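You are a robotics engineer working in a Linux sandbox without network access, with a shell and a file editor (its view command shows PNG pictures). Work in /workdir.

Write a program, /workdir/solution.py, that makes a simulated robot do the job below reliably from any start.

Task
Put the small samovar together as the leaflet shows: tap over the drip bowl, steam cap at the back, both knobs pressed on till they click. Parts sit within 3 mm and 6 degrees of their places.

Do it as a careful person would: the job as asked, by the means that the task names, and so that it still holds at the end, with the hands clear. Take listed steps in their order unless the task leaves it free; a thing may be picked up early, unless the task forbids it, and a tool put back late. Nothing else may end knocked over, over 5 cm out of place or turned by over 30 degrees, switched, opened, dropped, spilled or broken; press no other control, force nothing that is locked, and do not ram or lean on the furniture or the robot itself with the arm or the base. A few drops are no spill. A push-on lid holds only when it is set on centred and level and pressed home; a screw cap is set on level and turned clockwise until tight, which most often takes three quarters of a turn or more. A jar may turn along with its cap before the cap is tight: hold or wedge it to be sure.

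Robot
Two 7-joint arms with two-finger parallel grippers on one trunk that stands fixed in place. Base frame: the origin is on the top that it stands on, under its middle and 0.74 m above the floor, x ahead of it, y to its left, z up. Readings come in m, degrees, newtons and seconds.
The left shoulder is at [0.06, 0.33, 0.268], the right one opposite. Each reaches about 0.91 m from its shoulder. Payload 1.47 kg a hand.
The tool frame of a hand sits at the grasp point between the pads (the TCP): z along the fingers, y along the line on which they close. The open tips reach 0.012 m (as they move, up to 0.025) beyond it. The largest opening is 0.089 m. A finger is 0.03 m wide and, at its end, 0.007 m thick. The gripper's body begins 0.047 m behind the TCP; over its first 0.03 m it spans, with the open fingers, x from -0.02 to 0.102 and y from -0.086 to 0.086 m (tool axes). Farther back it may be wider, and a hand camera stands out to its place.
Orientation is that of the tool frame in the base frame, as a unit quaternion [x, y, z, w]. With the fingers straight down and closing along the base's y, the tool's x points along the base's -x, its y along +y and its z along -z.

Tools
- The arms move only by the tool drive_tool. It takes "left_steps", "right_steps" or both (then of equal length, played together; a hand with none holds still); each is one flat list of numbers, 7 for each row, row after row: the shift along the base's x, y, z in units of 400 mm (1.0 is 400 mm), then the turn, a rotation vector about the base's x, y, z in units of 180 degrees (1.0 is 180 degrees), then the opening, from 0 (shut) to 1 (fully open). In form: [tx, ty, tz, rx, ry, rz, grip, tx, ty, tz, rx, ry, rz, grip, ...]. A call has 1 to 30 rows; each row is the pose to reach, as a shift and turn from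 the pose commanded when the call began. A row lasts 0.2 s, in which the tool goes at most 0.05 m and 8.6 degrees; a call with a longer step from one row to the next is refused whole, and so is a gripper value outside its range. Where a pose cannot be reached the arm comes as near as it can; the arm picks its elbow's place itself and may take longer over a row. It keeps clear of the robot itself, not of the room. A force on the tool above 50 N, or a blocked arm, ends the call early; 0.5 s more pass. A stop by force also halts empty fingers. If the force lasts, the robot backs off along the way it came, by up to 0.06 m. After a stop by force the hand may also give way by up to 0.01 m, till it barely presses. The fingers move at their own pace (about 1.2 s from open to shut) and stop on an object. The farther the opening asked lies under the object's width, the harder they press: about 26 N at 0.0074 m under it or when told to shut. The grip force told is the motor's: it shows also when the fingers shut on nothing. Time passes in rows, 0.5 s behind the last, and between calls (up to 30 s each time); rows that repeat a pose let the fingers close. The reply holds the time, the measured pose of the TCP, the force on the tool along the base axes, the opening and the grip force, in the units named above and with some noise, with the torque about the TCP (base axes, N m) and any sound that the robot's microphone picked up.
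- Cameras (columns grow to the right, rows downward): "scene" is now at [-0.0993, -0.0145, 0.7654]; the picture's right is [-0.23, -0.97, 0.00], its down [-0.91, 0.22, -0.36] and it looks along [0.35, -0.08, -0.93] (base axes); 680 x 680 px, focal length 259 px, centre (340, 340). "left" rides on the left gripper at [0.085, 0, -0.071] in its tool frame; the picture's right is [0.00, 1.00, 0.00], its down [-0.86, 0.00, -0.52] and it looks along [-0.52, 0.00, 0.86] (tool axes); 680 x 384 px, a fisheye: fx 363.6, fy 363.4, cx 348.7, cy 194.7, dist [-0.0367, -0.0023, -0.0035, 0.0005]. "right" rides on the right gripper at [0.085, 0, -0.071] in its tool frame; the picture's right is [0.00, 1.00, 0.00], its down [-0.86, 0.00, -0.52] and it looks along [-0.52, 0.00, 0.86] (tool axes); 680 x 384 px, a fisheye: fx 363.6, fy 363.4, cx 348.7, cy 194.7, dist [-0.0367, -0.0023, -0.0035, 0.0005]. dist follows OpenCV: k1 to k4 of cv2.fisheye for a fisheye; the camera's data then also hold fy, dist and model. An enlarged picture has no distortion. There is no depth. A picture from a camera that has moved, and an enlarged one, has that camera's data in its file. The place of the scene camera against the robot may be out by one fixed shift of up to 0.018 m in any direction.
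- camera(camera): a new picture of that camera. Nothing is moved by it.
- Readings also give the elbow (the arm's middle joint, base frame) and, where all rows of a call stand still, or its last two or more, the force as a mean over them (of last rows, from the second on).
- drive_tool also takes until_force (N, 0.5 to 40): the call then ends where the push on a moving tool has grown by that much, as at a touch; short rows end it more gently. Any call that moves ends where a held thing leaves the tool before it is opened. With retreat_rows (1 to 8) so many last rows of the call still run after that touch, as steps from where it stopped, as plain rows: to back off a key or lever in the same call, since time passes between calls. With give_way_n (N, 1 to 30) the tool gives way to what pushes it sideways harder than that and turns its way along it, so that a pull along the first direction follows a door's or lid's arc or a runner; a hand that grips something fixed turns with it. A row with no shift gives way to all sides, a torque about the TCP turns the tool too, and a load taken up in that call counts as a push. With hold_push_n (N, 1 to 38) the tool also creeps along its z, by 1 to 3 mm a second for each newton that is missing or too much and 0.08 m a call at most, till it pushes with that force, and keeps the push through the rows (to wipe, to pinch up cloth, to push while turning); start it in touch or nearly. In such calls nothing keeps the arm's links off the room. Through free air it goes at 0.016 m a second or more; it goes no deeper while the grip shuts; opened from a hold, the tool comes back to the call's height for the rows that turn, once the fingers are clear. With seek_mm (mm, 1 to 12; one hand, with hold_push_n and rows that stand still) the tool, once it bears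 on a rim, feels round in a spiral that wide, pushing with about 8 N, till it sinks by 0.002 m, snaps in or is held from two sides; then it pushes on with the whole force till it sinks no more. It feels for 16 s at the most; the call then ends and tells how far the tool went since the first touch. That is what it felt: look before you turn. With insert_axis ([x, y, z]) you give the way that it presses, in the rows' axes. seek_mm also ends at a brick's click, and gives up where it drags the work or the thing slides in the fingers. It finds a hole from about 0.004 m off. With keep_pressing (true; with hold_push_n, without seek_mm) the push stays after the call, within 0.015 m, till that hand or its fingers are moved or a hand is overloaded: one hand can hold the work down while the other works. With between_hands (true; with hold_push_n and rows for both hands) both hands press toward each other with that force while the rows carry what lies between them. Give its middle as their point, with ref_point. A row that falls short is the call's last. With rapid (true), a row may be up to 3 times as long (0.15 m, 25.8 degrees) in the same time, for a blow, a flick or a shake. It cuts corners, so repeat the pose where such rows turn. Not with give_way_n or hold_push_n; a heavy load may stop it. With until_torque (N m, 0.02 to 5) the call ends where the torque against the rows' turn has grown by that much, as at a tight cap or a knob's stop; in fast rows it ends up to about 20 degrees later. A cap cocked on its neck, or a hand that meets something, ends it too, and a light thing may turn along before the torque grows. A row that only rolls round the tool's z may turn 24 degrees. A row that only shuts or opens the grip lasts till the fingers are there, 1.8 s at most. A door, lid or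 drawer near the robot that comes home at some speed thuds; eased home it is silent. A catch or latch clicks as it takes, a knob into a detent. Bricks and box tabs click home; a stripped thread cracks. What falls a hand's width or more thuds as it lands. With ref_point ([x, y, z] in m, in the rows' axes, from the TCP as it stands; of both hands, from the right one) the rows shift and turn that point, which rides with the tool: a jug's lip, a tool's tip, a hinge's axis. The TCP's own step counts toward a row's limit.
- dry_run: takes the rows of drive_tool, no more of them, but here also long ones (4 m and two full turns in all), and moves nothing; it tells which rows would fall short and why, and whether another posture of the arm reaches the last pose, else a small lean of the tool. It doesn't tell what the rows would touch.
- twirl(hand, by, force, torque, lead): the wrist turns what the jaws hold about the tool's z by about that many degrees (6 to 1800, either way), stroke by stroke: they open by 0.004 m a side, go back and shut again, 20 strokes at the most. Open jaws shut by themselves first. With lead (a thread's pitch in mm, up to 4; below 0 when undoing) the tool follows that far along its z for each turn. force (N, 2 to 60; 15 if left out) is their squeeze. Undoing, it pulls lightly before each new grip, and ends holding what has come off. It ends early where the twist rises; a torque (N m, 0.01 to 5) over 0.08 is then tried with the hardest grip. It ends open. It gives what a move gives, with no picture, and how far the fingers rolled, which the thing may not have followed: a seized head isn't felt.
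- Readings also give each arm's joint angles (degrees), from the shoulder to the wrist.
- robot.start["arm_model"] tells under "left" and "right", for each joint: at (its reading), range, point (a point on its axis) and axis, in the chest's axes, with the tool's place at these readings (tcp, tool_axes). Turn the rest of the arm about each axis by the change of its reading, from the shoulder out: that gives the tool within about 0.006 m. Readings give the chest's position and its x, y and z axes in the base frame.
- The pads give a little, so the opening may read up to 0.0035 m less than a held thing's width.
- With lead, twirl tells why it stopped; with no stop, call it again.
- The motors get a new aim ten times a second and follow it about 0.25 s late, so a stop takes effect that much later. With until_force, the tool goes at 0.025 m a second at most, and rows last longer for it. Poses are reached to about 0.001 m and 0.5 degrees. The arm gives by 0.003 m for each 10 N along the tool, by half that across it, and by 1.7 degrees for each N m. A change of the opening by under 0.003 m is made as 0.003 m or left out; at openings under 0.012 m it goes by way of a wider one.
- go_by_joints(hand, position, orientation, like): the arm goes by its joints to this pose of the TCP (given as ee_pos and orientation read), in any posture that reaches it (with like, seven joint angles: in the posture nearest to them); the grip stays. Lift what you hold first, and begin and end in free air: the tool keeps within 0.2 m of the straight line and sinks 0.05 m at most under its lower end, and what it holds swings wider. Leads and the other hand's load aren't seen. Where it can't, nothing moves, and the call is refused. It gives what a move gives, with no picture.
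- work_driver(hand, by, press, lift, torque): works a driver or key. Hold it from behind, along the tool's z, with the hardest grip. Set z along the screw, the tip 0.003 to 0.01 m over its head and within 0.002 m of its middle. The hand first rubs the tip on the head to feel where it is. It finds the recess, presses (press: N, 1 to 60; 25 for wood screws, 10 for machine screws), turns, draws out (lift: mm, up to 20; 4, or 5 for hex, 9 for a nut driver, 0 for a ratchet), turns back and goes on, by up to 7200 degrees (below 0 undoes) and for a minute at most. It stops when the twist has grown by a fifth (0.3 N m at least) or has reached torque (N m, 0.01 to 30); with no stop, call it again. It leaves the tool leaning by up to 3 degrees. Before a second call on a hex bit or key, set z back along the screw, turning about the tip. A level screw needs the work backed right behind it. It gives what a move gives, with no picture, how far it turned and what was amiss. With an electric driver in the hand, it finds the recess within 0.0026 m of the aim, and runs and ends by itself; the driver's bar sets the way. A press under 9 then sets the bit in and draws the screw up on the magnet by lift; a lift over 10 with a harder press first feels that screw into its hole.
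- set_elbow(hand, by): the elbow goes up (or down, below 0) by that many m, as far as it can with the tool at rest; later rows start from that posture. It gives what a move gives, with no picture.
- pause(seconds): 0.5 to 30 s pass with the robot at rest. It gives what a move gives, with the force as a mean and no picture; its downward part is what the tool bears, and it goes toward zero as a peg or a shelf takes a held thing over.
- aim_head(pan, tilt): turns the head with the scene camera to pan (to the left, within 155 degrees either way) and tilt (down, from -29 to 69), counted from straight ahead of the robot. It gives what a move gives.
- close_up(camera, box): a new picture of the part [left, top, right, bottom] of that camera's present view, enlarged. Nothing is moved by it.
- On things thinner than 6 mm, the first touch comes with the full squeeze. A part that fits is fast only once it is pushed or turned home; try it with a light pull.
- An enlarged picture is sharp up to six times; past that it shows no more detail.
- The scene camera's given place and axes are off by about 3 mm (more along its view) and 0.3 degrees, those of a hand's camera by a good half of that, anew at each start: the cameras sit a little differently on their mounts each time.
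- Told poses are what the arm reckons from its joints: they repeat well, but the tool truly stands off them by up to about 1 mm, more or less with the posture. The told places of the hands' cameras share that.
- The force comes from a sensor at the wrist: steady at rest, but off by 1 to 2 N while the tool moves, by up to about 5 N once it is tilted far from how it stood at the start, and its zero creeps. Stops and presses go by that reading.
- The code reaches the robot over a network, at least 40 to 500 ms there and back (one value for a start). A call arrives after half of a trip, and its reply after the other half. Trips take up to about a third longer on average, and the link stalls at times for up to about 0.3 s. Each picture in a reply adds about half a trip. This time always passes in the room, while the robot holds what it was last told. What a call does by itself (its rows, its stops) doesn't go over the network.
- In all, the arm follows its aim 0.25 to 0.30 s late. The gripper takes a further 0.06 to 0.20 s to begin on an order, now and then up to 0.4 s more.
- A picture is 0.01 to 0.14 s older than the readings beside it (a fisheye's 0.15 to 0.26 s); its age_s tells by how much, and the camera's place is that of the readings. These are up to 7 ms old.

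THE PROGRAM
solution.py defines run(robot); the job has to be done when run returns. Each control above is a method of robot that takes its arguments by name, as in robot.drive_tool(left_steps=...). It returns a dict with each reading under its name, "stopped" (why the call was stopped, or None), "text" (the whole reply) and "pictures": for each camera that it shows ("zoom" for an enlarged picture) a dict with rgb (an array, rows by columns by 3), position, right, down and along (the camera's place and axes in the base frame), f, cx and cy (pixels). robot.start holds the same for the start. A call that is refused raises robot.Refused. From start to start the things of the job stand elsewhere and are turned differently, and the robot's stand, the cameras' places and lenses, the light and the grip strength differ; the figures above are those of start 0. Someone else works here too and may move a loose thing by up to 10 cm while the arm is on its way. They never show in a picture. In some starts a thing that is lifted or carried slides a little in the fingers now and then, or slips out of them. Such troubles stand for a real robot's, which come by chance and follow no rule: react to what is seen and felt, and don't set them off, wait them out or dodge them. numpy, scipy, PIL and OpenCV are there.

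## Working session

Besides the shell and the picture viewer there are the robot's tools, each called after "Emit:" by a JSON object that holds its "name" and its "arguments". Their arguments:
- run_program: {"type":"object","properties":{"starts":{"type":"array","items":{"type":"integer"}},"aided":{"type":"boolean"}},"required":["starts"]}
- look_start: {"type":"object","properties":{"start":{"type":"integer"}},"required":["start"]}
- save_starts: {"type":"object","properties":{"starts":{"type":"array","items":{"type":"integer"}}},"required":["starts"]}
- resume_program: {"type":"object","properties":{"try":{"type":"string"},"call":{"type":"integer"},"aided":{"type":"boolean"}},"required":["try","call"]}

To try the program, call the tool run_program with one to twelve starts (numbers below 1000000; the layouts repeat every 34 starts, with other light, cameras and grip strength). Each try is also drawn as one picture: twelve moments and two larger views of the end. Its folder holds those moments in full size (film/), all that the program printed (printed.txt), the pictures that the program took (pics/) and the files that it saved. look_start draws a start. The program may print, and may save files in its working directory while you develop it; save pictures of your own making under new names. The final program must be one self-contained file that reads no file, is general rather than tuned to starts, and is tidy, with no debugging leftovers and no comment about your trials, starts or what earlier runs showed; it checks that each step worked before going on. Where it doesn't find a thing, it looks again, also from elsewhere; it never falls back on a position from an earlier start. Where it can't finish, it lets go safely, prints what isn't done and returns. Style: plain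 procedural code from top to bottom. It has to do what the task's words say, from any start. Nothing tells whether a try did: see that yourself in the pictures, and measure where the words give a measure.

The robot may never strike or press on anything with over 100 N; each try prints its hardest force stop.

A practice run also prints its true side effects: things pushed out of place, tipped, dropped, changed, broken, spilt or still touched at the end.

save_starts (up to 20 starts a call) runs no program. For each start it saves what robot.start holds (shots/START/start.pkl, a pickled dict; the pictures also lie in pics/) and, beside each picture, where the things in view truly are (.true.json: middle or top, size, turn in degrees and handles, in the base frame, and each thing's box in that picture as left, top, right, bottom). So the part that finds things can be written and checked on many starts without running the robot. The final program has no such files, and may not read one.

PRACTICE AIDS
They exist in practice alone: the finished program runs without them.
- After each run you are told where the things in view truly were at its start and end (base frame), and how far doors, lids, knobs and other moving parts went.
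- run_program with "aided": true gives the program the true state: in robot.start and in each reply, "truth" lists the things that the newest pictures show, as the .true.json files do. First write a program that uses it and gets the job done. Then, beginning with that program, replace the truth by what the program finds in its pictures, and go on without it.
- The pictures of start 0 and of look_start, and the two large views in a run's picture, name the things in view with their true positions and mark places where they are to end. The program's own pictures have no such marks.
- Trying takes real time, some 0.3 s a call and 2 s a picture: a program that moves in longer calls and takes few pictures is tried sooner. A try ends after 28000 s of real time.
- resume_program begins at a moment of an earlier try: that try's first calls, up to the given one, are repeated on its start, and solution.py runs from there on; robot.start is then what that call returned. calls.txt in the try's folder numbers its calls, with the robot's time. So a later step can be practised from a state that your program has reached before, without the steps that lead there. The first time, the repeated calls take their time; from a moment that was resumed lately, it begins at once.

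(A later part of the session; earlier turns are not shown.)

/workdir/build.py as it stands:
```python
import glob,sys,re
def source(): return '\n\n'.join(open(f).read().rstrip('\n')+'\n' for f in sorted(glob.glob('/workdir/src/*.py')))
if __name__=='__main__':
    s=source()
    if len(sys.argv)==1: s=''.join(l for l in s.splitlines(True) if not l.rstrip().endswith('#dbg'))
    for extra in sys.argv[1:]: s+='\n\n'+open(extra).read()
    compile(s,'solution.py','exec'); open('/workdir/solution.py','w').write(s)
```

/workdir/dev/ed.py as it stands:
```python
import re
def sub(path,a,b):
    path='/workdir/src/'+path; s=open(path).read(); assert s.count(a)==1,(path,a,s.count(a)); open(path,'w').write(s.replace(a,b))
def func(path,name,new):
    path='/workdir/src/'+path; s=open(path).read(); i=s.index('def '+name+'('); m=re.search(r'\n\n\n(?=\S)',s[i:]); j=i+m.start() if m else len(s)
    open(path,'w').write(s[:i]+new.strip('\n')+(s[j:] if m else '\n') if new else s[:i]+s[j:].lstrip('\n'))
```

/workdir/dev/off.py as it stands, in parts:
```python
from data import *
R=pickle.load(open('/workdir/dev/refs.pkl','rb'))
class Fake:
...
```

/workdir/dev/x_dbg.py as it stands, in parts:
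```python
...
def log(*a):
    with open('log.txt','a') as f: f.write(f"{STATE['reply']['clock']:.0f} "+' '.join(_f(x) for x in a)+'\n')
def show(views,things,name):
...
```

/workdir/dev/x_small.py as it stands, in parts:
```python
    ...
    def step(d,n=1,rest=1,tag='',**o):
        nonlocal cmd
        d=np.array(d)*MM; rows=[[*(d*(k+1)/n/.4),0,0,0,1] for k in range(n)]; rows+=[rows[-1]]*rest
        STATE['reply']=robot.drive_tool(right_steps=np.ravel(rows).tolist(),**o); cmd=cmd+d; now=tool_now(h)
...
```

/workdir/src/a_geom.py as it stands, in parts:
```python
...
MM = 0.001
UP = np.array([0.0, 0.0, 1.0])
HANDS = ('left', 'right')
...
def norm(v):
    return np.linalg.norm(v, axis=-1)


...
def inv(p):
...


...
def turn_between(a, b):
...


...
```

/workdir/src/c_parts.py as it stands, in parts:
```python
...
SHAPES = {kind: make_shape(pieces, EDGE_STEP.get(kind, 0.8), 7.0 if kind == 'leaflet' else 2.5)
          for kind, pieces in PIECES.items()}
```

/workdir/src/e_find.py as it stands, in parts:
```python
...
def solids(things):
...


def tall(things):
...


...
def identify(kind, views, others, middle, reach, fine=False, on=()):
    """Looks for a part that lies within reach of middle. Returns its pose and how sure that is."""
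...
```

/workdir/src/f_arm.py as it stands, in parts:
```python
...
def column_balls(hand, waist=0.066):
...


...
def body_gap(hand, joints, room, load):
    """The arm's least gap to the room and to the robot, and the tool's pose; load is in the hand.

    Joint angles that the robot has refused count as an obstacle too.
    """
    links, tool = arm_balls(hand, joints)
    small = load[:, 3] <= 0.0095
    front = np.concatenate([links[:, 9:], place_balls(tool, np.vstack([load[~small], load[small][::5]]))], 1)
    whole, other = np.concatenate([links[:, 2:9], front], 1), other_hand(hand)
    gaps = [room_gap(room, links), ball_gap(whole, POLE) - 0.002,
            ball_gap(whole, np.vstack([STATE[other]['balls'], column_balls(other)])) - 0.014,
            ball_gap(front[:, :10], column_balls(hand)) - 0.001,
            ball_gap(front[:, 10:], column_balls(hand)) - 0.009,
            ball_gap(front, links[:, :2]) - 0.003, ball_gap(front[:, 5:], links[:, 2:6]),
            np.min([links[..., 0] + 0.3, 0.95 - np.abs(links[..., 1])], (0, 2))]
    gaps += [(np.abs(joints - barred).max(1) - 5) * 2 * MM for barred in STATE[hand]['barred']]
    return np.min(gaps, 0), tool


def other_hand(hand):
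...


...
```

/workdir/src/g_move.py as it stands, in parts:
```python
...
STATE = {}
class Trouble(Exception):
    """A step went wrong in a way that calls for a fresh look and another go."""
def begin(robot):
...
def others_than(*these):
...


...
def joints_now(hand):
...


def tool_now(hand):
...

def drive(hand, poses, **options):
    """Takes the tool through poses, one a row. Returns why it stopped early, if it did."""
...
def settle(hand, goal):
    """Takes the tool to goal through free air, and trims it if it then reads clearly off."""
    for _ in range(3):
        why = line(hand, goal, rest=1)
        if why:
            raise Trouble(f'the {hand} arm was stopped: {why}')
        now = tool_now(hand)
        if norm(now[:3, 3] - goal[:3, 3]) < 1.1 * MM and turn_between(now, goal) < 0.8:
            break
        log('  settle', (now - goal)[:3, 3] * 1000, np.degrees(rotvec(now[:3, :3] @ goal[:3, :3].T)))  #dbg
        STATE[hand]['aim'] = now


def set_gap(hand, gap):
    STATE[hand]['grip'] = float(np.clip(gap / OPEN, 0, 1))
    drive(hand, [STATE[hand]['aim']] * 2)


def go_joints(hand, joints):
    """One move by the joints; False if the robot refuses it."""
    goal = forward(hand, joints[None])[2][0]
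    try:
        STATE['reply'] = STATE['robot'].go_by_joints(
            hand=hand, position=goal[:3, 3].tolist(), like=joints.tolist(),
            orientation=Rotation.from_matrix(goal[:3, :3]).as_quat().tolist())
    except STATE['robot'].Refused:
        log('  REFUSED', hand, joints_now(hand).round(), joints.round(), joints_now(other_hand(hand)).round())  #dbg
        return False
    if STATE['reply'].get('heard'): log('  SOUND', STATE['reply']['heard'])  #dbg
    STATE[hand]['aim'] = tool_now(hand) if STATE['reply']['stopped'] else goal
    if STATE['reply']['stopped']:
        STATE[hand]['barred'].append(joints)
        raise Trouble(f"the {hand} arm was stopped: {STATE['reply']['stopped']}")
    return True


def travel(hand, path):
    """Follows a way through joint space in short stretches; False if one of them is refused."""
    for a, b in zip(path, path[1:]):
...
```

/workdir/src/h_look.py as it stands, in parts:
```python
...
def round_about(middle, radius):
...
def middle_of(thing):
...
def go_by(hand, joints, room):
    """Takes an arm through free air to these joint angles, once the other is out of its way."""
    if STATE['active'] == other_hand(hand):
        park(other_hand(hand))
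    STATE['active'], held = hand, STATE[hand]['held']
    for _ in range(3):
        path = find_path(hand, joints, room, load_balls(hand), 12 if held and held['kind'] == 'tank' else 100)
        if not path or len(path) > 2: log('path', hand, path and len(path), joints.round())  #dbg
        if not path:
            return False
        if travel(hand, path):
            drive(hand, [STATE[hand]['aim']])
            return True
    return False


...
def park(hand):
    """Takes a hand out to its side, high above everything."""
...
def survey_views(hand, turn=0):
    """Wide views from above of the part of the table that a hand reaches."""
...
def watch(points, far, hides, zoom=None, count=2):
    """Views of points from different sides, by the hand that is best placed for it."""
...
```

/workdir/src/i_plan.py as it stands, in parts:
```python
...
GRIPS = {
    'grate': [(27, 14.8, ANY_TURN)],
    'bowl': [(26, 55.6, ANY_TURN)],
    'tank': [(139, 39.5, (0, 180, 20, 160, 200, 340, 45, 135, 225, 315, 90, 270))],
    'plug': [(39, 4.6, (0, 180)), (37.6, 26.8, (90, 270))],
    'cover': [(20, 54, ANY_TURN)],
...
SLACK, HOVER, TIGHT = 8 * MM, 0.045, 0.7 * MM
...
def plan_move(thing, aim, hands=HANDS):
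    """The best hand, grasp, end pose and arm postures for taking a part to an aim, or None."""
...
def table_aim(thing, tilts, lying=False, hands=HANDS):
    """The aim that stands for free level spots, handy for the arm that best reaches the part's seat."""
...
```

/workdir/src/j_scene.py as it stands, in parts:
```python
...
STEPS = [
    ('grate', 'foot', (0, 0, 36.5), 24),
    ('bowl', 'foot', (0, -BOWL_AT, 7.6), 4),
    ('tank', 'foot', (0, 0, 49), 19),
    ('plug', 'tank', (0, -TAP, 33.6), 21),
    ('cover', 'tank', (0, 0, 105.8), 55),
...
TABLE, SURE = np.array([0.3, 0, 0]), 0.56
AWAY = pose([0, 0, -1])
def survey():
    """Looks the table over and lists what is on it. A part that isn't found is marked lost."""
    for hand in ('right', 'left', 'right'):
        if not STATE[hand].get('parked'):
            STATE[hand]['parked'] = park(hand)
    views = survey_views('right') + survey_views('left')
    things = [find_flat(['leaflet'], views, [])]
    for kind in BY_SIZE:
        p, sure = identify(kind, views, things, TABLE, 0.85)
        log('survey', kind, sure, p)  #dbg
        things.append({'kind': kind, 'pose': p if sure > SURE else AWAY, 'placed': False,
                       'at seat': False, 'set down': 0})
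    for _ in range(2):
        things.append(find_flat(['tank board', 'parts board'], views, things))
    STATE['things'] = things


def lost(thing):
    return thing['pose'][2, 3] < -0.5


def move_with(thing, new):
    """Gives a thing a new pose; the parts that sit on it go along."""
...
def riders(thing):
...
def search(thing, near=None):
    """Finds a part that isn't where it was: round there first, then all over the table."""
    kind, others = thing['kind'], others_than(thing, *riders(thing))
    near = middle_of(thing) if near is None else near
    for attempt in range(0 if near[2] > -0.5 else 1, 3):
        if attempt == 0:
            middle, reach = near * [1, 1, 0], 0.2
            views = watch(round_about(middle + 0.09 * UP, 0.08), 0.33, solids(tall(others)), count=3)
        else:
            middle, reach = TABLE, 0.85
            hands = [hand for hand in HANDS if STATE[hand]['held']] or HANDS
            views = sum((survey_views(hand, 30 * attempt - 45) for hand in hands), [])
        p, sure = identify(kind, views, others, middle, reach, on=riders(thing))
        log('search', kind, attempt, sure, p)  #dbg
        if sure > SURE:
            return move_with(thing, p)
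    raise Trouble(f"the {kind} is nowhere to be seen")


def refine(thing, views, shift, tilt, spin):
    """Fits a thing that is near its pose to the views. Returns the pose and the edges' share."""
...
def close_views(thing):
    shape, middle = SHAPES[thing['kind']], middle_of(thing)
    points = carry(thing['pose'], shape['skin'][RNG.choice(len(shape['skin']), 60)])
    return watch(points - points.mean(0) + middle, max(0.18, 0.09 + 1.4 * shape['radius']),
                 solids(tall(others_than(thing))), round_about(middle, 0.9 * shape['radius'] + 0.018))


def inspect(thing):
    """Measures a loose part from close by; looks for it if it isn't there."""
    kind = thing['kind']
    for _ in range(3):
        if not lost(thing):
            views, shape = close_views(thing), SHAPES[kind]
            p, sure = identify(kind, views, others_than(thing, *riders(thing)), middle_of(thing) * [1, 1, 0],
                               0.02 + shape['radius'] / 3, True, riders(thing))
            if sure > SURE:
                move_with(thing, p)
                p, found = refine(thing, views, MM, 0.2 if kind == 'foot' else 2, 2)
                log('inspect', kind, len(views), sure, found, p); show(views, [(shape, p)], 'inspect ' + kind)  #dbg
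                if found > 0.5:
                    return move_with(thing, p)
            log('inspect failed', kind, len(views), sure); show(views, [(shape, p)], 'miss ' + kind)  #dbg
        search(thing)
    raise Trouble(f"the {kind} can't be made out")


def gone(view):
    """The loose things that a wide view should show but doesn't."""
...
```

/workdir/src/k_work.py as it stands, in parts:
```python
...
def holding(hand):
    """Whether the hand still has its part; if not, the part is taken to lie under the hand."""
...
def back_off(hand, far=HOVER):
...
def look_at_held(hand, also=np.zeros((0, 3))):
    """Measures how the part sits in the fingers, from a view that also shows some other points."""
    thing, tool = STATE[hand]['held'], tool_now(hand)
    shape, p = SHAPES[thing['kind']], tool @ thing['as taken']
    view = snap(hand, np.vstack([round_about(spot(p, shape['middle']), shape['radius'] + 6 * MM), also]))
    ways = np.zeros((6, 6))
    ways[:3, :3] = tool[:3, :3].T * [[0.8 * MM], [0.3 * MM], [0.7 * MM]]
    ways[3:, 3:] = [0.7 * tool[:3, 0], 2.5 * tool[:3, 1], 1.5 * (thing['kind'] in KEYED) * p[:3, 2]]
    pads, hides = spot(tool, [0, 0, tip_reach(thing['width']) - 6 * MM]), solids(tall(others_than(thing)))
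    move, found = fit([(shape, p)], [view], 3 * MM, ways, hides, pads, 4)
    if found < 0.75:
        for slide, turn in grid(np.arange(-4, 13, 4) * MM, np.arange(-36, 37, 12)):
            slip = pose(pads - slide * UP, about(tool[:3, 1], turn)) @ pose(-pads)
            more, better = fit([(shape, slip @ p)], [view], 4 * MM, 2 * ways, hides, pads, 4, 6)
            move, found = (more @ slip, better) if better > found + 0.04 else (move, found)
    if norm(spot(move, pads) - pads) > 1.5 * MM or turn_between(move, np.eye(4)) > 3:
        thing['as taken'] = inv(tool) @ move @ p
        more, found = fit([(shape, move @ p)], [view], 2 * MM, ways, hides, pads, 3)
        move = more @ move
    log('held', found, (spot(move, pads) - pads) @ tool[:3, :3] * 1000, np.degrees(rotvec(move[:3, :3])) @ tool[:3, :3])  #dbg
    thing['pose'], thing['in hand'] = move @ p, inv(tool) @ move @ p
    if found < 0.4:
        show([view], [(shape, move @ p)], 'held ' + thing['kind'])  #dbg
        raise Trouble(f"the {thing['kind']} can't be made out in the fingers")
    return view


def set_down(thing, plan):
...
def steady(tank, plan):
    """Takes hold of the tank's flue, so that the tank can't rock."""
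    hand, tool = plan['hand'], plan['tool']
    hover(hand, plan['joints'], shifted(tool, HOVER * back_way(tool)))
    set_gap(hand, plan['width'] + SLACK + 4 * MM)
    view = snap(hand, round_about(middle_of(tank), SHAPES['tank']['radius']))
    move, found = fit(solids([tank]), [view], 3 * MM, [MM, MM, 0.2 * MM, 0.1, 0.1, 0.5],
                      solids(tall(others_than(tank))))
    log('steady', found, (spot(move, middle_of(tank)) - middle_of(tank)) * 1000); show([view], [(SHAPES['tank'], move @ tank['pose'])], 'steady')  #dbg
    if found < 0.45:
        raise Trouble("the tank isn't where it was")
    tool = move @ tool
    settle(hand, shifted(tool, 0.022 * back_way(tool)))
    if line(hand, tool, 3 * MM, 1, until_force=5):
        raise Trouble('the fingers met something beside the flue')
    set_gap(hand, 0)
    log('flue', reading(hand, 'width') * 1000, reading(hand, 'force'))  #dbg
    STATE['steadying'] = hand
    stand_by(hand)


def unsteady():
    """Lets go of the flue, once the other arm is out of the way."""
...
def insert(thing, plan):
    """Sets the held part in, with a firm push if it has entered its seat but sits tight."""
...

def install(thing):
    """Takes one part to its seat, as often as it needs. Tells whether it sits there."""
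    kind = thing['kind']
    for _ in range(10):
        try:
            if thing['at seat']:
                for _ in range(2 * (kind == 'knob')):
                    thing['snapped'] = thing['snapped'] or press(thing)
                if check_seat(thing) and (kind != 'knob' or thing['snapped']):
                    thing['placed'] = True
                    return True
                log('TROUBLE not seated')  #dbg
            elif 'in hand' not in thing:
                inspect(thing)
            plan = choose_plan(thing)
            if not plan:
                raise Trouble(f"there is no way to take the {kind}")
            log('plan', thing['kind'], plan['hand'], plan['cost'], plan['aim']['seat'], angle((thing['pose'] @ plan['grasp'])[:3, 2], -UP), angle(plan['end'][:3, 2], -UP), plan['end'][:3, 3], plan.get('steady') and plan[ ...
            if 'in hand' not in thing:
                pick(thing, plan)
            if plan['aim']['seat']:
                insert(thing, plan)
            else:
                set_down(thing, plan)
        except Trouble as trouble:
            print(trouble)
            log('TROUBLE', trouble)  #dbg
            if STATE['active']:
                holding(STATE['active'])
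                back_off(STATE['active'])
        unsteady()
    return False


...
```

```bash
cd /workdir; grep -v "survey\|  push\|target\| ok \|at grasp\|frac\|parent" runs/023_start11/log.txt | cut -c1-150 | sed -n '40,140p'
```

```text
329 seat tank 0.89 0.37 -1.92 0.20 0.11
349 inspect plug 2 0.86 0.87 [0.4861 -0.3296 -0.0012 t0.2 y-120.2]
349 plan plug right 1.95 True 0.23 0.11 [0.22 0.09 0.14] 1.26
363 before grasp 0.89 [-0.18 0.37 0.14]
369 gripped 26.40 26.80 [0.00 0.50 0.50]
387 steady 0.90 [0.29 0.02 0.36]
393 flue 40.00 [-0.30 0.10 0.10]
393 path right 5 [70 -0.00 -1.00 125 0.00 56 -134]
408 held 0.81 [0.04 -0.04 -0.33] [0.19 -0.14 1.90]
410 held 0.84 [0.35 0.17 -0.12] [0.17 -0.17 1.36]
414 inserted 0 0 [0.45 -0.70 13.44] [0.60 -0.20 0.70]
430 held 0.88 [0.08 -0.31 -0.37] [-0.34 0.80 -1.48]
430 height -0.00
433 path right 3 [-78 -27 -1.00 121 -1.00 86 1.00]
447 path left 3 [66 -38 -8.00 154 -6.00 63 32]
451 path left 4 [54 -36 1.00 154 1.00 62 -95]
460 seat plug 0.86 0.43 0.37 0.70 1.29
460 path left 4 [-80 -27 0.00 121 0.00 86 0.00]
483 inspect cover 2 0.89 0.93 [0.4212 -0.1722 0.0092 t0.0 y13.1]
483 plan cover right 0.45 True 0.04 0.16 [0.29 0.13 0.19] None
483 path right 4 [26 -1.00 -2.00 143 -0.00 38 -124]
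502 before grasp 0.90 [-0.07 0.05 0.04]
509 gripped 54.00 54.00 [-0.20 0.40 0.30]
511 path right 5 [62 7.00 1.00 101 -0.00 71 -6.00]
521 held 0.86 [-0.43 -0.07 0.17] [0.26 -0.04 0.00]
523 held 0.86 [-0.54 -0.04 0.27] [0.17 -0.03 -0.06]
535 inserted 0 0 [-0.38 0.17 -0.20] [-0.10 -0.20 1.70]
535 held 0.83 [-0.69 -0.24 -0.01] [0.16 -0.24 -0.03]
535 height 0.08
548 seat cover 0.91 0.68 -0.04 0.15 0.30
548 path right 4 [98 32 -132 161 -147 -46 147]
565 inspect cap 2 0.86 0.88 [0.2209 -0.3636 0.0089 t90.6 y-5.3]
565 plan cap right 7.75 False 75.61 15.00 [0.25 -0.01 0.03] None
565 path right 4 [47 -59 -120 139 -11.00 83 -128]
588 before grasp 0.85 [0.31 0.25 0.01]
595 gripped 18.00 17.80 [-0.10 1.00 0.60]
597 path right 3 [64 1.00 1.00 147 -26 36 -63]
608 held 0.91 [-0.16 -0.08 -0.03] [0.20 2.27 0.00]
612 set down None [0.01 -0.28 0.30]
615 path right 4 [64 -7.00 -7.00 148 -1.00 39 28]
623 path right 3 [51 -7.00 5.00 148 1.00 39 -94]
630 inspect cap 2 0.88 0.86 [0.2605 -0.0195 -0.0010 t0.1 y-0.0]
630 plan cap right 0.84 True 0.07 0.08 [0.33 0.15 0.20] None
630 path right 5 [58 -3.00 -0.00 149 -0.00 34 27]
667 search cap 0 0.84 [0.3575 -0.0326 -0.0030 t0.9 y-0.1]
667 TROUBLE the cap has been moved
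670 path right 4 [40 2.00 5.00 138 -0.00 40 15.00]
678 path right 4 [43 3.00 2.00 137 -0.00 40 -105]
687 inspect cap 2 0.86 0.83 [0.3574 -0.0326 -0.0010 t0.1 y-0.0]
687 plan cap right 0.71 True 0.11 0.08 [0.33 0.15 0.20] None
687 path right 3 [44 6.00 1.00 139 -0.00 36 0.00]
696 before grasp 0.84 [-0.09 0.17 0.02]
703 gripped 18.00 17.80 [-0.40 0.90 0.10]
705 path right 4 [60 15.00 0.00 97 -0.00 68 36]
714 held 0.88 [-0.70 -0.05 0.11] [-0.07 2.48 -0.00]
715 held 0.85 [-0.71 0.10 -0.05] [-0.12 1.08 0.00]
721 inserted 0 0 [-0.02 0.54 0.15] [-0.10 -0.40 0.80]
728 held 0.84 [-0.43 -0.02 -0.11] [-0.42 1.25 0.00]
728 height -0.20
731 path right 4 [60 14.00 0.00 93 -0.00 73 0.00]
743 seat cap 0.86 1.03 0.09 0.26 0
743 path right 3 [35 -23 -2.00 161 -1.00 42 4.00]
758 inspect knob 2 0.86 0.86 [0.3175 -0.1773 0.0186 t93.8 y1.4]
758 plan knob right 7.25 False 48.78 37.00 [0.43 0.22 0.03] None
758 path right 4 [80 8.00 -14.00 143 -39 68 152]
785 before grasp 0.85 [0.39 -0.46 -0.01]
791 gripped 18.40 19.00 [-0.10 1.00 0.30]
794 path right 4 [15.00 54 43 90 5.00 37 98]
802 held 0.95 [-0.24 0.08 -0.04] [0.01 -1.93 -0.00]
807 set down None [0.15 -0.22 -0.15]
810 path right 5 [-74 -27 -4.00 121 -2.00 86 2.00]
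836 inspect knob 2 0.77 0.73 [0.4229 0.2382 -0.0007 t0.2 y-0.0]
836 plan knob left 0.54 True 0.16 0.16 [0.31 0.09 0.20] None
850 before grasp 0.76 [0.05 -0.14 -0.07]
856 gripped 18.80 19.00 [-0.10 0.50 0.30]
858 path left 4 [44 -23 -1.00 139 -0.00 64 -22]
869 held 0.84 [-0.38 0.14 0.04] [0.44 0.64 0.00]
871 held 0.82 [-0.48 0.15 0.10] [-0.04 0.27 -0.00]
874 inserted 0 0 [-0.63 0.55 8.05] [0.40 0.20 0.20]
891 held 0.82 [-0.69 -0.13 -6.67] [-0.64 -0.77 0.06]
891 height 1.93
912   SOUND snap
928 seat knob 0.80 0.75 0.50 0.43 0
938 NO right [-46 -48 21 147 22 79 -21] [-26 -70 51 173 49 74 -50] [0.3208 -0.3894 0.2630 t174.2 y-51.1] [0.2543 -0.2683 0.1077 t180.0 y-78.1] other [
938 dry every row is in reach
944 NO right [-24 -66 47 172 45 72 -46] [-26 -70 51 173 49 74 -50] [0.2589 -0.2663 0.1160 t179.1 y0.0] [0.2543 -0.2683 0.1077 t180.0 y-78.1] other [-6
944 dry every row is in reach
```

```bash
cd /workdir/dev; cat > /tmp/e2.py <<'EOF'
import sys; sys.path.insert(0,'/workdir/dev')
from ed import *
sub('f_arm.py',"column_balls(other)])) - 0.014","column_balls(other)])) - 0.017")
sub('f_arm.py',"column_balls(hand)) - 0.009","column_balls(hand)) - 0.011")
sub('g_move.py','''        raise Trouble(f"the {hand} arm was stopped: {STATE['reply']['stopped']}")
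    return True
''','''    held = STATE[hand]['held']
    if held and not holding(hand):
        raise Trouble(f"the {held['kind']} slipped out")
    if STATE['reply']['stopped']:
        raise Trouble(f"the {hand} arm was stopped: {STATE['reply']['stopped']}")
    return True
''')
sub('g_move.py','''    STATE[hand]['aim'] = tool_now(hand) if STATE['reply']['stopped'] else goal
    if STATE['reply']['stopped']:
        STATE[hand]['barred'].append(joints)
    held = STATE[hand]['held']
    if held and not holding(hand):
        raise Trouble(f"the {held['kind']} slipped out")
    if STATE['reply']['stopped']:
        raise Trouble(f"the {hand} arm was stopped: {STATE['reply']['stopped']}")
''','''    why, held = STATE['reply']['stopped'], STATE[hand]['held']
    STATE[hand]['aim'] = tool_now(hand) if why else goal
    if held and not holding(hand):
        raise Trouble(f"the {held['kind']} slipped out")
    if why:
        STATE[hand]['barred'].append(joints)
        raise Trouble(f'the {hand} arm was stopped: {why}')
''')
sub('g_move.py','''        STATE[hand]['aim'] = now


def set_gap''','''        STATE[hand]['aim'] = now
    if norm(now[:3, 3] - goal[:3, 3]) > 4 * MM or turn_between(now, goal) > 3:
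        STATE[hand]['barred'].append(joints_now(hand))
        raise Trouble(f'the {hand} arm falls short')


def set_gap''')
sub('h_look.py','''        if not path:
            return False
        if travel(hand, path):
            drive(hand, [STATE[hand]['aim']])
            return True
    return False''','''        if path and travel(hand, path):
            drive(hand, [STATE[hand]['aim']])
            return True
        if not path or np.allclose(STATE[hand]['barred'][-1], joints):
            break
    STATE[hand]['barred'].append(joints)
    return False''')
sub('j_scene.py','''    return watch(points - points.mean(0) + middle, max(0.18, 0.09 + 1.4 * shape['radius']),
                 solids(tall(others_than(thing))), round_about(middle, 0.9 * shape['radius'] + 0.018))''',
'''    for far in max(0.18, 0.09 + 1.4 * shape['radius']) + np.array([0, 0.06, 0.12]):
        views = watch(points - points.mean(0) + middle, far, solids(tall(others_than(thing))),
                      round_about(middle, 0.9 * shape['radius'] + 0.018))
        if views:
            return views
    raise Trouble(f"neither camera gets near the {thing['kind']}")''')
sub('j_scene.py','''        p, sure = identify(kind, views, others, middle, reach, on=riders(thing))
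''','''        p, sure = identify(kind, views, others, middle, reach, on=riders(thing)) if views else (AWAY, 0)
''')
func('k_work.py','run','''def clear_hands():
    """Puts down whatever a hand still holds, and takes both hands away from the table."""
    for _ in range(4):
        try:
            for thing in [STATE[hand]['held'] for hand in HANDS if STATE[hand]['held']]:
                plan = plan_move(thing, table_aim(thing, (0, 20, 40, 60, 90)))
                if plan:
                    set_down(thing, plan)
            unsteady()
            if not STATE['active'] or (not STATE[STATE['active']]['held'] and park(STATE['active'])):
                return
        except (Trouble, STATE['robot'].Refused) as trouble:
            recover(trouble)


def run(robot):
    begin(robot)
    done = 0
    try:
        survey()
        for kind, base, seat, depth in STEPS:
            parent = next(t for t in STATE['things'] if t['kind'] == base)
            thing = next(t for t in STATE['things'] if t['kind'] == kind and not t['placed'])
            thing.update(parent=parent, seat=np.array(seat) * MM, depth=depth * MM)
            if not install(thing):
                break
            done += 1
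    except (Trouble, robot.Refused) as trouble:
        print(trouble)
    clear_hands()
    if done < len(STEPS):
        print('not done:', ', '.join(step[0] for step in STEPS[done:]))
''')
sub('k_work.py','''def install(thing):
    """Takes one part to its seat, as often as it needs. Tells whether it sits there."""
    kind = thing['kind']
    for _ in range(10):
        try:
''','''def recover(trouble):
    """Says what went wrong and takes the working hand a little way off."""
    print(trouble)
    log('TROUBLE', trouble)  #dbg
    if STATE['active']:
        holding(STATE['active'])
        back_off(STATE['active'])


def install(thing):
    """Takes one part to its seat, as often as it needs. Tells whether it sits there."""
    kind = thing['kind']
    for hand in HANDS:
        STATE[hand]['barred'] = []
    for _ in range(12):
        try:
            unsteady()
            if not thing['parent'].get('measured'):
                inspect(thing['parent'])
                thing['parent']['measured'] = True
''')
sub('k_work.py',"                    thing['placed'] = True\n","                    thing.update(placed=True, measured=True)\n")
sub('k_work.py','''        except Trouble as trouble:
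            print(trouble)
            log('TROUBLE', trouble)  #dbg
            if STATE['active']:
                holding(STATE['active'])
                back_off(STATE['active'])
        unsteady()
    return False''','''        except (Trouble, STATE['robot'].Refused) as trouble:
            recover(trouble)
    return False''')
EOF
python /tmp/e2.py; cd ..; sed -n '/^def go_joints/,/^def load_balls/p' src/g_move.py; sed -n '/^def unsteady/,/^def push_home/p' src/k_work.py; cat src/e_find.py
```

```text
def go_joints(hand, joints):
    """One move by the joints; False if the robot refuses it."""
    goal = forward(hand, joints[None])[2][0]
    try:
        STATE['reply'] = STATE['robot'].go_by_joints(
            hand=hand, position=goal[:3, 3].tolist(), like=joints.tolist(),
            orientation=Rotation.from_matrix(goal[:3, :3]).as_quat().tolist())
    except STATE['robot'].Refused:
        log('  REFUSED', hand, joints_now(hand).round(), joints.round(), joints_now(other_hand(hand)).round())  #dbg
        return False
    if STATE['reply'].get('heard'): log('  SOUND', STATE['reply']['heard'])  #dbg
    why, held = STATE['reply']['stopped'], STATE[hand]['held']
    STATE[hand]['aim'] = tool_now(hand) if why else goal
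    if held and not holding(hand):
        raise Trouble(f"the {held['kind']} slipped out")
    if why:
        STATE[hand]['barred'].append(joints)
        raise Trouble(f'the {hand} arm was stopped: {why}')
    return True


def travel(hand, path):
    """Follows a way through joint space in short stretches; False if one of them is refused."""
    for a, b in zip(path, path[1:]):
        stops = np.linspace(a, b, int(np.abs(b - a).max() / 45) + 2)
        for last, joints in zip(stops, stops[1:]):
            if not go_joints(hand, joints):
                for half in ((last + joints) / 2, joints):
                    if not go_joints(hand, half):
                        STATE[hand]['barred'].append(half)
                        return False
    return True


def load_balls(hand):
def unsteady():
    """Lets go of the flue, once the other arm is out of the way."""
    hand = STATE.pop('steadying', None)
    if hand:
        park(other_hand(hand))
        STATE['active'] = hand
        set_gap(hand, GRIPS['tank'][0][1] * MM + SLACK + 4 * MM)
        back_off(hand)


def push_home(hand, thing, zero, floor, most):
# ---------------------------------------------------------------- finding things by their colour

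COARSE = 4


def ramp(values, middle, width):
    return np.clip((values - middle) / width + 0.5, 0, 1)


def tones(view):
    """Redness, blueness and brightness of each pixel, as logarithms."""
    red, green, blue = np.log(view['image'] + 10).transpose(2, 0, 1)
    return np.dstack([red - green, blue - green, green])


def wood_tone(views):
    """The table's colour as one camera sees it."""
    points = grid(np.arange(0.12, 0.45, 0.01), np.arange(-0.35, 0.35, 0.01), [0])
    seen = []
    for view in views:
        pixels = project(view, points)
        seen.append(sample(tones(view), pixels[None])[0, inside(view, pixels) & ~unseen(view, points)])
    return np.median(np.vstack(seen), 0)


def paint(view, wood):
    """Gives a view maps of how much its pixels look like each stuff and which the robot hides."""
    tone = tones(view) - wood.astype(np.float32)
    woody = norm(tone[..., :2]) < 0.07
    red, blue, light = tone.transpose(2, 0, 1)
    light = light - (np.median(light[woody]) if woody.mean() > 0.02 else 0)
    copper = ramp(red + 0.3 * blue, 0.16, 0.1)
    brass = np.maximum(ramp(-blue - 1.3 * red, 0.13, 0.1), ramp(light, 0.3, 0.1) * ramp(-red, 0.12, 0.08))
    black = ramp(2 * np.maximum(blue, 0) - light, 0.85, 0.4) * (1 - copper) * (1 - brass)
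    paper = ramp(blue, 0.14, 0.08) * ramp(light, -0.2, 0.2)
    other = np.max([brass, copper, black, paper], 0)
    board = ramp(0.6 * blue - red + 0.15 * light, 0.02, 0.25)
    maps = [np.maximum(m, 0.35 * other) for m in (brass, copper, black)] + [other, board, paper]
    view['stuff'] = [m.astype(np.float32) for m in maps]
    rows, columns = (np.arange(0, n + COARSE, COARSE) for n in red.shape)
    view['rays'] = rays(view, np.dstack(np.meshgrid(columns, rows)))
    view['robot'] = unseen(view, view['camera'][:3, 3] + 3 * view['rays'].reshape(-1, 3))
    return view


def free_map(view, things):
    """A coarse map of the pixels that show neither the robot nor one of the things."""
    eye = view['camera'][:3, 3]
    taken = view['robot'] | hidden(eye + 3 * view['rays'].reshape(-1, 3), eye, things)
    free = ~taken.reshape(view['rays'].shape[:2])
    return cv2.erode(free.astype(np.float32), cv2.getStructuringElement(cv2.MORPH_CROSS, (3, 3)))


def look_up(view, free, points, stuffs):
    """For an image of points: how well a view shows them, and that times their likeness to stuffs."""
    pixels = project(view, points)
    weight = sample(free, pixels / COARSE) * inside(view, pixels)
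    return [weight] + [weight * sample(view['stuff'][stuff], pixels) for stuff in stuffs]


def stuffs_of(shape):
    return sorted({int(s) for piece in shape['pieces'] for s in np.atleast_1d(piece['stuff'])})


def plan_points(middle, half, cell, height):
    steps = np.arange(-half, half + 1) * cell
    return (grid(steps, steps, [height]) + [*middle[:2], 0]).reshape(len(steps), len(steps), 3)


def likely_places(shape, views, frees, middle, reach, count):
    """Places within reach of middle where a patch of a shape's size and colour lies on the table."""
    cell, stuffs = max(shape['radius'] / 7, 3 * MM), stuffs_of(shape)
    points = plan_points(middle, int((reach + 2 * shape['radius']) / cell), cell,
                         middle[2] + shape['middle'][2] + 3 * MM)
    weight = own = 0
    for view, free in zip(views, frees):
        maps = look_up(view, free, points, stuffs)
        weight, own = weight + maps[0], own + np.max(maps[1:], 0)
    near, wide = (cv2.GaussianBlur(own, (0, 0), size) / (cv2.GaussianBlur(weight, (0, 0), size) + 0.3)
                  for size in np.array([0.4, 1.1]) * shape['radius'] / cell)
    score = (near - wide) * (1.2 - wide)
    peaks = (score >= cv2.dilate(score, np.ones((7, 7)))) & (score > 0.01)
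    peaks &= norm(points[..., :2] - middle[:2]) < reach
    peaks &= (points[..., 0] > -0.1) & (points[..., 0] < 0.8)
    return points[peaks][np.argsort(-score[peaks])[:count]]


def match(shape, poses, views, frees, shifts=7, lifts=(0,)):
    """Compares a shape's silhouettes at poses with the views, each at its best small shift.

    Returns the shifted poses and how well they agree, from 0 to 1.
    """
    cell, half, stuffs = shape['radius'] / 12, 22, stuffs_of(shape)
    middle, side = spot(poses, shape['middle']).mean(0), 2 * half + 1
    shared = joint = area = 0
    for view, free in zip(views, frees):
        eye = view['camera'][:3, 3]
        maps = np.array([look_up(view, free, plan_points(middle, half + shifts, cell, middle[2] + lift),
                                 stuffs + [OTHER]) for lift in lifts])
        if angle(eye - middle, UP) > 62 or maps[0, 0].mean() < 0.05:
            continue
        windows = np.lib.stride_tricks.sliding_window_view(maps, (side, side), (2, 3))
        windows = windows.transpose(1, 0, 2, 3, 4, 5).reshape(len(stuffs) + 2, -1, side * side)
        way = unit(plan_points(middle, half, cell, middle[2]).reshape(-1, 3) - eye)
        labels = np.full((len(poses), side * side), -1)
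        for label, p in zip(labels, poses):
            near = norm(np.cross(spot(p, shape['middle']) - eye, way)) < shape['radius']
            far, stuff = cast(shape, spot(inv(p), eye), way[near] @ p[:3, :3])
            label[near] = np.where(np.isinf(far), -1, stuff)
        body = (labels >= 0).astype(np.float32)
        halo = np.array([cv2.dilate(b.reshape(side, side), np.ones((7, 7))).ravel() for b in body]) - body
        shared = shared + sum((labels == s).astype(np.float32) @ w.T for s, w in zip(stuffs, windows[1:]))
        joint = joint + body @ windows[0].T + halo @ windows[-1].T
        area = np.maximum(area, body.sum(1, keepdims=True))
    if np.ndim(shared) == 0:
        return poses, np.zeros(len(poses))
    score = shared / (joint + (0.5 if len(views) > 3 else 0.15) * area + 1)
    steps = np.arange(-shifts, shifts + 1) * cell
    return shifted(poses, grid(lifts, steps, steps)[score.argmax(1)][:, [1, 2, 0]]), score.max(1)


def solids(things):
    return [(SHAPES[thing['kind']], thing['pose']) for thing in things]


def tall(things):
    return [thing for thing in things if 'board' not in thing['kind']]


def find_flat(kinds, views, others):
    """One of kinds, boards or the leaflet's stand, found by the step in colour round its base."""
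    shape, cell, hides = SHAPES[kinds[0]], 5 * MM, solids(tall(others))
    points = plan_points([0.3, 0], 190, cell, 5 * MM)
    weight = own = 0
    for view in views:
        maps = look_up(view, free_map(view, hides), points, stuffs_of(shape) + [OTHER])
        plain = 1 - maps[2] if 'board' in kinds[0] else 1
        weight, own = weight + maps[0] * plain, own + maps[1] * plain
    size, local = shape['hull'].max(0)[:2], plan_points([0, 0], 55, cell, 0)
    apart = (points[..., 0] > 0.1) & (points[..., 0] < 0.8)
    for other in others:
        apart &= norm(points - other['pose'][:3, 3]) > (0.2 if 'board' in other['kind'] else 0)
    tries = []
    for yaw in range(-135, -44, 3) if kinds == ['leaflet'] else range(0, 180, 3):
        flat, score = (local @ about(UP, yaw))[..., :2], 0
        for axis, sign in grid((0, 1), (-1, 1)):
            out = sign * flat[..., axis] - size[axis]
            within, means, seen = np.abs(flat[..., 1 - axis]) < size[1 - axis], [], 1
            for band in (np.abs(out + 2 * cell) < 2 * cell, np.abs(out - 2 * cell) < 2 * cell):
                kernel = (band & within) / np.float32(np.sum(band & within))
                total = cv2.filter2D(weight, -1, kernel)
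                means.append(cv2.filter2D(own, -1, kernel) / (total + 1e-3))
                seen = np.minimum(seen, total / 0.5)
            score = score + np.clip(means[0] - means[1], -0.1, 0.35) * seen
        best = np.unravel_index(np.argmax(score * apart), apart.shape)
        tries.append((score[best], pose(points[best] * [1, 1, 0], about(UP, yaw))))
    guess, fits = max(tries, key=lambda t: t[0])[1], []
    for kind in kinds:
        for p in guess @ pose(turn=about(UP, [0] if kind == 'leaflet' else [0, 180])):
            move, found = fit([(SHAPES[kind], p)], views, 15 * MM, [10 * MM, 10 * MM, 0, 0, 0, 3],
                              hides, rounds=4)
            fits.append(dict(kind=kind, pose=move @ p, sure=found))
    return max(fits, key=lambda f: f['sure'])


def resting(shape, place, turns):
    """Poses of a shape turned in these ways and lying at the height of place, its middle over it."""
    low = ((shape['hull'] - shape['middle']) @ turns[:, 2].T).min(0)
    return pose(place - low[:, None] * UP, turns) @ pose(-shape['middle'])


def ways_to_lie(kind, count, most_tilt):
    axes = np.vstack([UP, -UP, sphere_points(count)])
    turns = swing(UP, axes[angle(axes, UP) <= most_tilt])
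    spins = about(UP, {'foot': range(0, 360, 10), 'tank': range(0, 360, 20),
                       'plug': range(0, 180, 45)}.get(kind, [0]))
    return (turns[:, None] @ spins).reshape(-1, 3, 3)


def free_ways(kind, p, shift, tilt, spin):
    """Rows of the ways in which a part at p may be off; a round one has no turn about its axis."""
    ways = np.zeros((6, 6))
    ways[:3, :3] = np.eye(3) * shift
    ways[3:, 3:] = p[:3, :3].T * [[tilt], [tilt], [spin if kind in KEYED else 0]]
    return ways


def best_spin(kind, p, views, hides):
    """Turns a keyed part about its axis to where its edges and colours fit best."""
    tries = []
    for spin in range(0, KEYED[kind], 15):
        q = p @ pose(turn=about(UP, spin))
        move, found = fit([(SHAPES[kind], q)], views, 4 * MM, free_ways(kind, q, 0.3 * MM, 0.3, 7),
                          hides, rounds=2, starts=5)
        if kind == 'cover':
            vent = spot(move @ q, [0, STUD * MM, 0.017])[None, None]
            found += 0.2 * np.mean([sample(v['stuff'][COPPER], project(v, vent)) for v in views])
        tries.append((found, move @ q))
    return max(tries, key=lambda t: t[0])[1]


def identify(kind, views, others, middle, reach, fine=False, on=()):
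    """Looks for a part that lies within reach of middle. Returns its pose and how sure that is."""
    shape, hides = SHAPES[kind], solids(tall(others))
    frees = [free_map(view, hides) for view in views]
    best = np.eye(4), 0
    for most_tilt in {'foot': [1], 'tank': [1, 180]}.get(kind, [180]):
        turns, tries = ways_to_lie(kind, 120 if fine and kind != 'tank' else 50, most_tilt), []
        for place in likely_places(shape, views, frees, middle, reach, 4):
            poses = resting(shape, np.r_[place[:2], middle[2]], turns)
            tries += zip(*match(shape, poses, views, frees, lifts=(0, 4.5 * MM, 9 * MM)))
        tries.sort(key=lambda t: -t[1])
        for p, likeness in tries[:8 if fine else 4]:
            if likeness > 0.8 * tries[0][1]:
                ways = free_ways(kind, p, shape['radius'] / 15 + MM, 8 if most_tilt > 1 else 2, 12)
                move, found = fit([(shape, p)], views, shape['radius'] / 8 + MM, ways, hides, rounds=4)
                likeness = match(shape, (move @ p)[None], views, frees, 0)[1][0]
                best = max(best, (move @ p, np.sqrt(likeness * found)), key=lambda b: b[1])
        if best[1] > 0.65:
            break
    if kind in ('cover', 'plug') and best[1] > 0:
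        return best_spin(kind, best[0], views, hides), best[1]
    return best
```

```bash
cd /workdir; grep -H "search\|has been moved\|isn't where" runs/02*/log.txt runs/01*/log.txt 2>/dev/null | cut -c1-170 | head -30; grep "survey foot\|inspect foot\|parent foot\|target" runs/022_start1/log.txt | head; grep "bowl" runs/022_start2/log.txt | head
```

```text
runs/022_start2/log.txt:265 search bowl 0 0.86 [0.2367 0.1142 0.0076 t0.5 y-0.0]
runs/022_start2/log.txt:265 TROUBLE the bowl has been moved
runs/023_start11/log.txt:667 search cap 0 0.84 [0.3575 -0.0326 -0.0030 t0.9 y-0.1]
runs/023_start11/log.txt:667 TROUBLE the cap has been moved
runs/012_start2/log.txt:287 search grate 0 0.50 [0.4197 -0.4024 0.0190 t107.8 y-17.6]
runs/012_start2/log.txt:351 search grate 1 0.50 [0.5609 -0.7620 0.0265 t74.0 y2.3]
runs/012_start2/log.txt:408 search grate 2 0.54 [0.7624 -0.6500 0.0015 t12.9 y-0.5]
54 survey foot 0.83 [0.3007 -0.2275 -0.0007 t0.5 y132.9]
99 inspect foot 2 0.84 0.86 [0.3006 -0.2278 -0.0001 t0.2 y132.4]
137 target 0.80 [-0.41 -0.63 -0.30]
138 target 0.82 [0.26 0.40 -0.13]
155 parent foot 0.64 [0.04 -0.07 0.17]
189 target 0.75 [0.25 0.67 -0.02]
190 target 0.74 [-0.04 -0.15 0.01]
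205 parent foot 0.76 [0.61 0.27 0.06]
255 target 0.97 [0.29 -0.45 0.01]
258 target 0.94 [-0.10 -0.47 0.01]
78 survey bowl 0.90 [0.2287 0.2038 0.0088 t1.2 y0.2]
220 inspect bowl 2 0.89 0.87 [0.2286 0.2033 0.0097 t0.5 y0.1]
220 plan bowl right 0.45 True 0.47 0.06 [0.39 -0.10 0.05] None
265 search bowl 0 0.86 [0.2367 0.1142 0.0076 t0.5 y-0.0]
265 TROUBLE the bowl has been moved
282 inspect bowl 2 0.84 0.79 [0.2367 0.1145 0.0102 t0.5 y0.1]
282 plan bowl right 0.30 True 0.55 0.06 [0.39 -0.10 0.05] None
334 seat bowl 0.88 0.52 0.47 0.27 0
```

```bash
cd /workdir/dev; cat > /tmp/e3.py <<'EOF'
import sys; sys.path.insert(0,'/workdir/dev')
from ed import *
sub('e_find.py',"reach, fine=False, on=()):","reach, fine=False):")
func('j_scene.py','riders','''def first(kind):
    return next(thing for thing in STATE['things'] if thing['kind'] == kind)


def joined(thing):
    """A thing and all that would move along with it."""
    built = [first('foot')] + [part for part in STATE['things'] if part.get('placed')]
    return built if any(part is thing for part in built) else [thing]


def found_at(thing, p):
    root = joined(thing)[0]
    move_with(root, p @ inv(thing['pose']) @ root['pose'])


def footing(thing):
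    """The point under a thing's middle at the height where it is to be looked for."""
    return np.r_[middle_of(thing)[:2], thing['pose'][2, 3] if thing['placed'] else 0]
''')
func('j_scene.py','search','''def search(thing):
    """Finds a part that isn't where it was: round there first, then all over the table."""
    kind, others = thing['kind'], others_than(*joined(thing))
    for attempt in range(lost(thing), 3):
        if attempt == 0:
            middle, reach = footing(thing), 0.2
            views = watch(round_about(middle + 0.09 * UP, 0.08), 0.33, solids(tall(others)), count=3)
        else:
            middle, reach = TABLE + footing(thing) * UP, 0.85
            hands = [hand for hand in HANDS if STATE[hand]['held']] or HANDS
            views = sum((survey_views(hand, 30 * attempt - 45) for hand in hands), [])
        p, sure = identify(kind, views, others, middle, reach) if views else (AWAY, 0)
        log('search', kind, attempt, sure, p)  #dbg
        if sure > SURE:
            joined(thing)[0]['measured'] = False
            return found_at(thing, p)
    raise Trouble(f'the {kind} is nowhere to be seen')
''')
func('j_scene.py','inspect','''def inspect(thing):
    """Measures a part from close by; looks for it if it isn't there."""
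    kind, shape = thing['kind'], SHAPES[thing['kind']]
    tilt = 0.2 if kind == 'foot' or thing['placed'] else 2
    for _ in range(3):
        if not lost(thing):
            views = close_views(thing)
            p, sure = identify(kind, views, others_than(*joined(thing)), footing(thing),
                               0.02 + shape['radius'] / 3, True)
            if sure > SURE:
                found_at(thing, p)
                p, found = refine(thing, views, MM, tilt, 2)
                log('inspect', kind, len(views), sure, found, p); show(views, [(shape, p)], 'inspect ' + kind)  #dbg
                if found > 0.5:
                    joined(thing)[0]['measured'] = True
                    return found_at(thing, p)
            log('inspect failed', kind, len(views), sure); show(views, [(shape, p)], 'miss ' + kind)  #dbg
        search(thing)
    raise Trouble(f"the {kind} can't be made out")
''')
sub('j_scene.py',"    return thing['pose'][2, 3] < -0.5","    return bool(thing['pose'][2, 3] < -0.5)")
sub('j_scene.py',"'at seat': False, 'set down': 0})","'at seat': False, 'measured': False, 'set down': 0})")
sub('k_work.py','''            if not thing['parent'].get('measured'):
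                inspect(thing['parent'])
                thing['parent']['measured'] = True
''','''            if not first('foot')['measured']:
                inspect(first('tank') if first('tank')['placed'] else first('foot'))
''')
sub('k_work.py',"thing.update(placed=True, measured=True)","thing['placed'] = True")
sub('k_work.py','''        if found < 0.4:
            raise Trouble(f"the {parent['kind']} isn't where it was")''','''        if found < 0.4:
            first('foot')['measured'] = False
            raise Trouble(f"the {parent['kind']} isn't where it was")''')
sub('k_work.py','''        raise Trouble("the tank isn't where it was")''','''        first('foot')['measured'] = False
        raise Trouble("the tank isn't where it was")''')
sub('k_work.py','''            parent = next(t for t in STATE['things'] if t['kind'] == base)
''','')
sub('k_work.py',"thing.update(parent=parent,","thing.update(parent=first(base),")
func('k_work.py','unsteady','''def unsteady():
    """Lets go of the flue, once the other arm is out of the way."""
    hand = STATE.get('steadying')
    if hand:
        park(other_hand(hand))
        set_gap(hand, GRIPS['tank'][0][1] * MM + SLACK + 4 * MM)
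        STATE.update(active=hand, steadying=None)
        back_off(hand)
''')
EOF
python /tmp/e3.py; cd ..; grep -n "riders\|first\b" src/*.py | grep -v "first('" ; python build.py dev/x_dbg.py
```

```text
src/d_fit.py:111:    shape, first = things[0]
src/d_fit.py:112:    pivot = spot(first, shape['middle']) if pivot is None else pivot
src/f_arm.py:178:    """Joints at the first of the stations from which the tool goes straight through the others.
src/g_move.py:49:    for first in range(0, len(poses), 30):
src/g_move.py:50:        rows, aim = np.array(poses[first:first + 30]), me['aim']
src/h_look.py:92:    """Takes the tool to the first of the goals that it reaches well."""
src/i_plan.py:77:    """The grasps that are clear where a part lies and that suit the aim, the best first."""
src/i_plan.py:255:    """Straight to its seat if the grasp is a good one; else first stood up, or laid down, on the table."""
src/j_scene.py:50:def first(kind):
src/j_scene.py:71:    """Finds a part that isn't where it was: round there first, then all over the table."""
src/k_work.py:321:            thing.update(parent=first(base), seat=np.array(seat) * MM, depth=depth * MM)
```

```bash
cd /workdir; sed -i "s/first('/the('/g; s/def first(kind)/def the(kind)/; s/first(base)/the(base)/" src/j_scene.py src/k_work.py; python build.py dev/x_dbg.py; cat > dev/sum.py <<'EOF'
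import sys,glob,re
for d in sorted(glob.glob(f'/workdir/runs/{sys.argv[1]}_start*'),key=lambda s:int(s.split('start')[1])):
    try: L=open(d+'/log.txt').read().split('\n')
    except: print(d,'no log'); continue
    out=[]
    for l in L:
        w=l.split()
        if len(w)<2 or not w[0].isdigit(): continue
        if w[1]=='plan': out.append(f"{w[2][:3]}{'' if w[5]=='True' else '>T'}:{w[3][0]}{float(w[4]):.0f}")
        elif w[1]=='TROUBLE': out.append(f"[{w[0]} {' '.join(w[2:])[:60]}]")
        elif w[1]=='seat' and (float(w[4])>1.8 or abs(float(w[5]))>2.1 or float(w[6])>2.5 or float(w[3])<.6): out.append(f"(seat {' '.join(w[3:])})")
        elif w[1]=='SOUND': out.append('*'+w[2]+'*')
        elif w[1]=='REFUSED': out.append('R')
        elif w[1]=='STOP': out.append(f"<{w[0]} {' '.join(w[2:])[:70]}>")
        elif w[1]=='search': out.append(f'?{w[2]}{w[3]}={w[4]}')
        elif w[1]=='inspect' and w[2]=='failed': out.append(f'miss({w[3]} {w[5]})')
        elif w[1]=='path' and w[3]=='None': out.append('nopath')
    print(d.split('/')[-1],L[-2].split()[0] if L[-2].split() else '',' '.join(out)[:int(sys.argv[2]) if len(sys.argv)>2 else 900])
EOF
```

```text
(no output)
```

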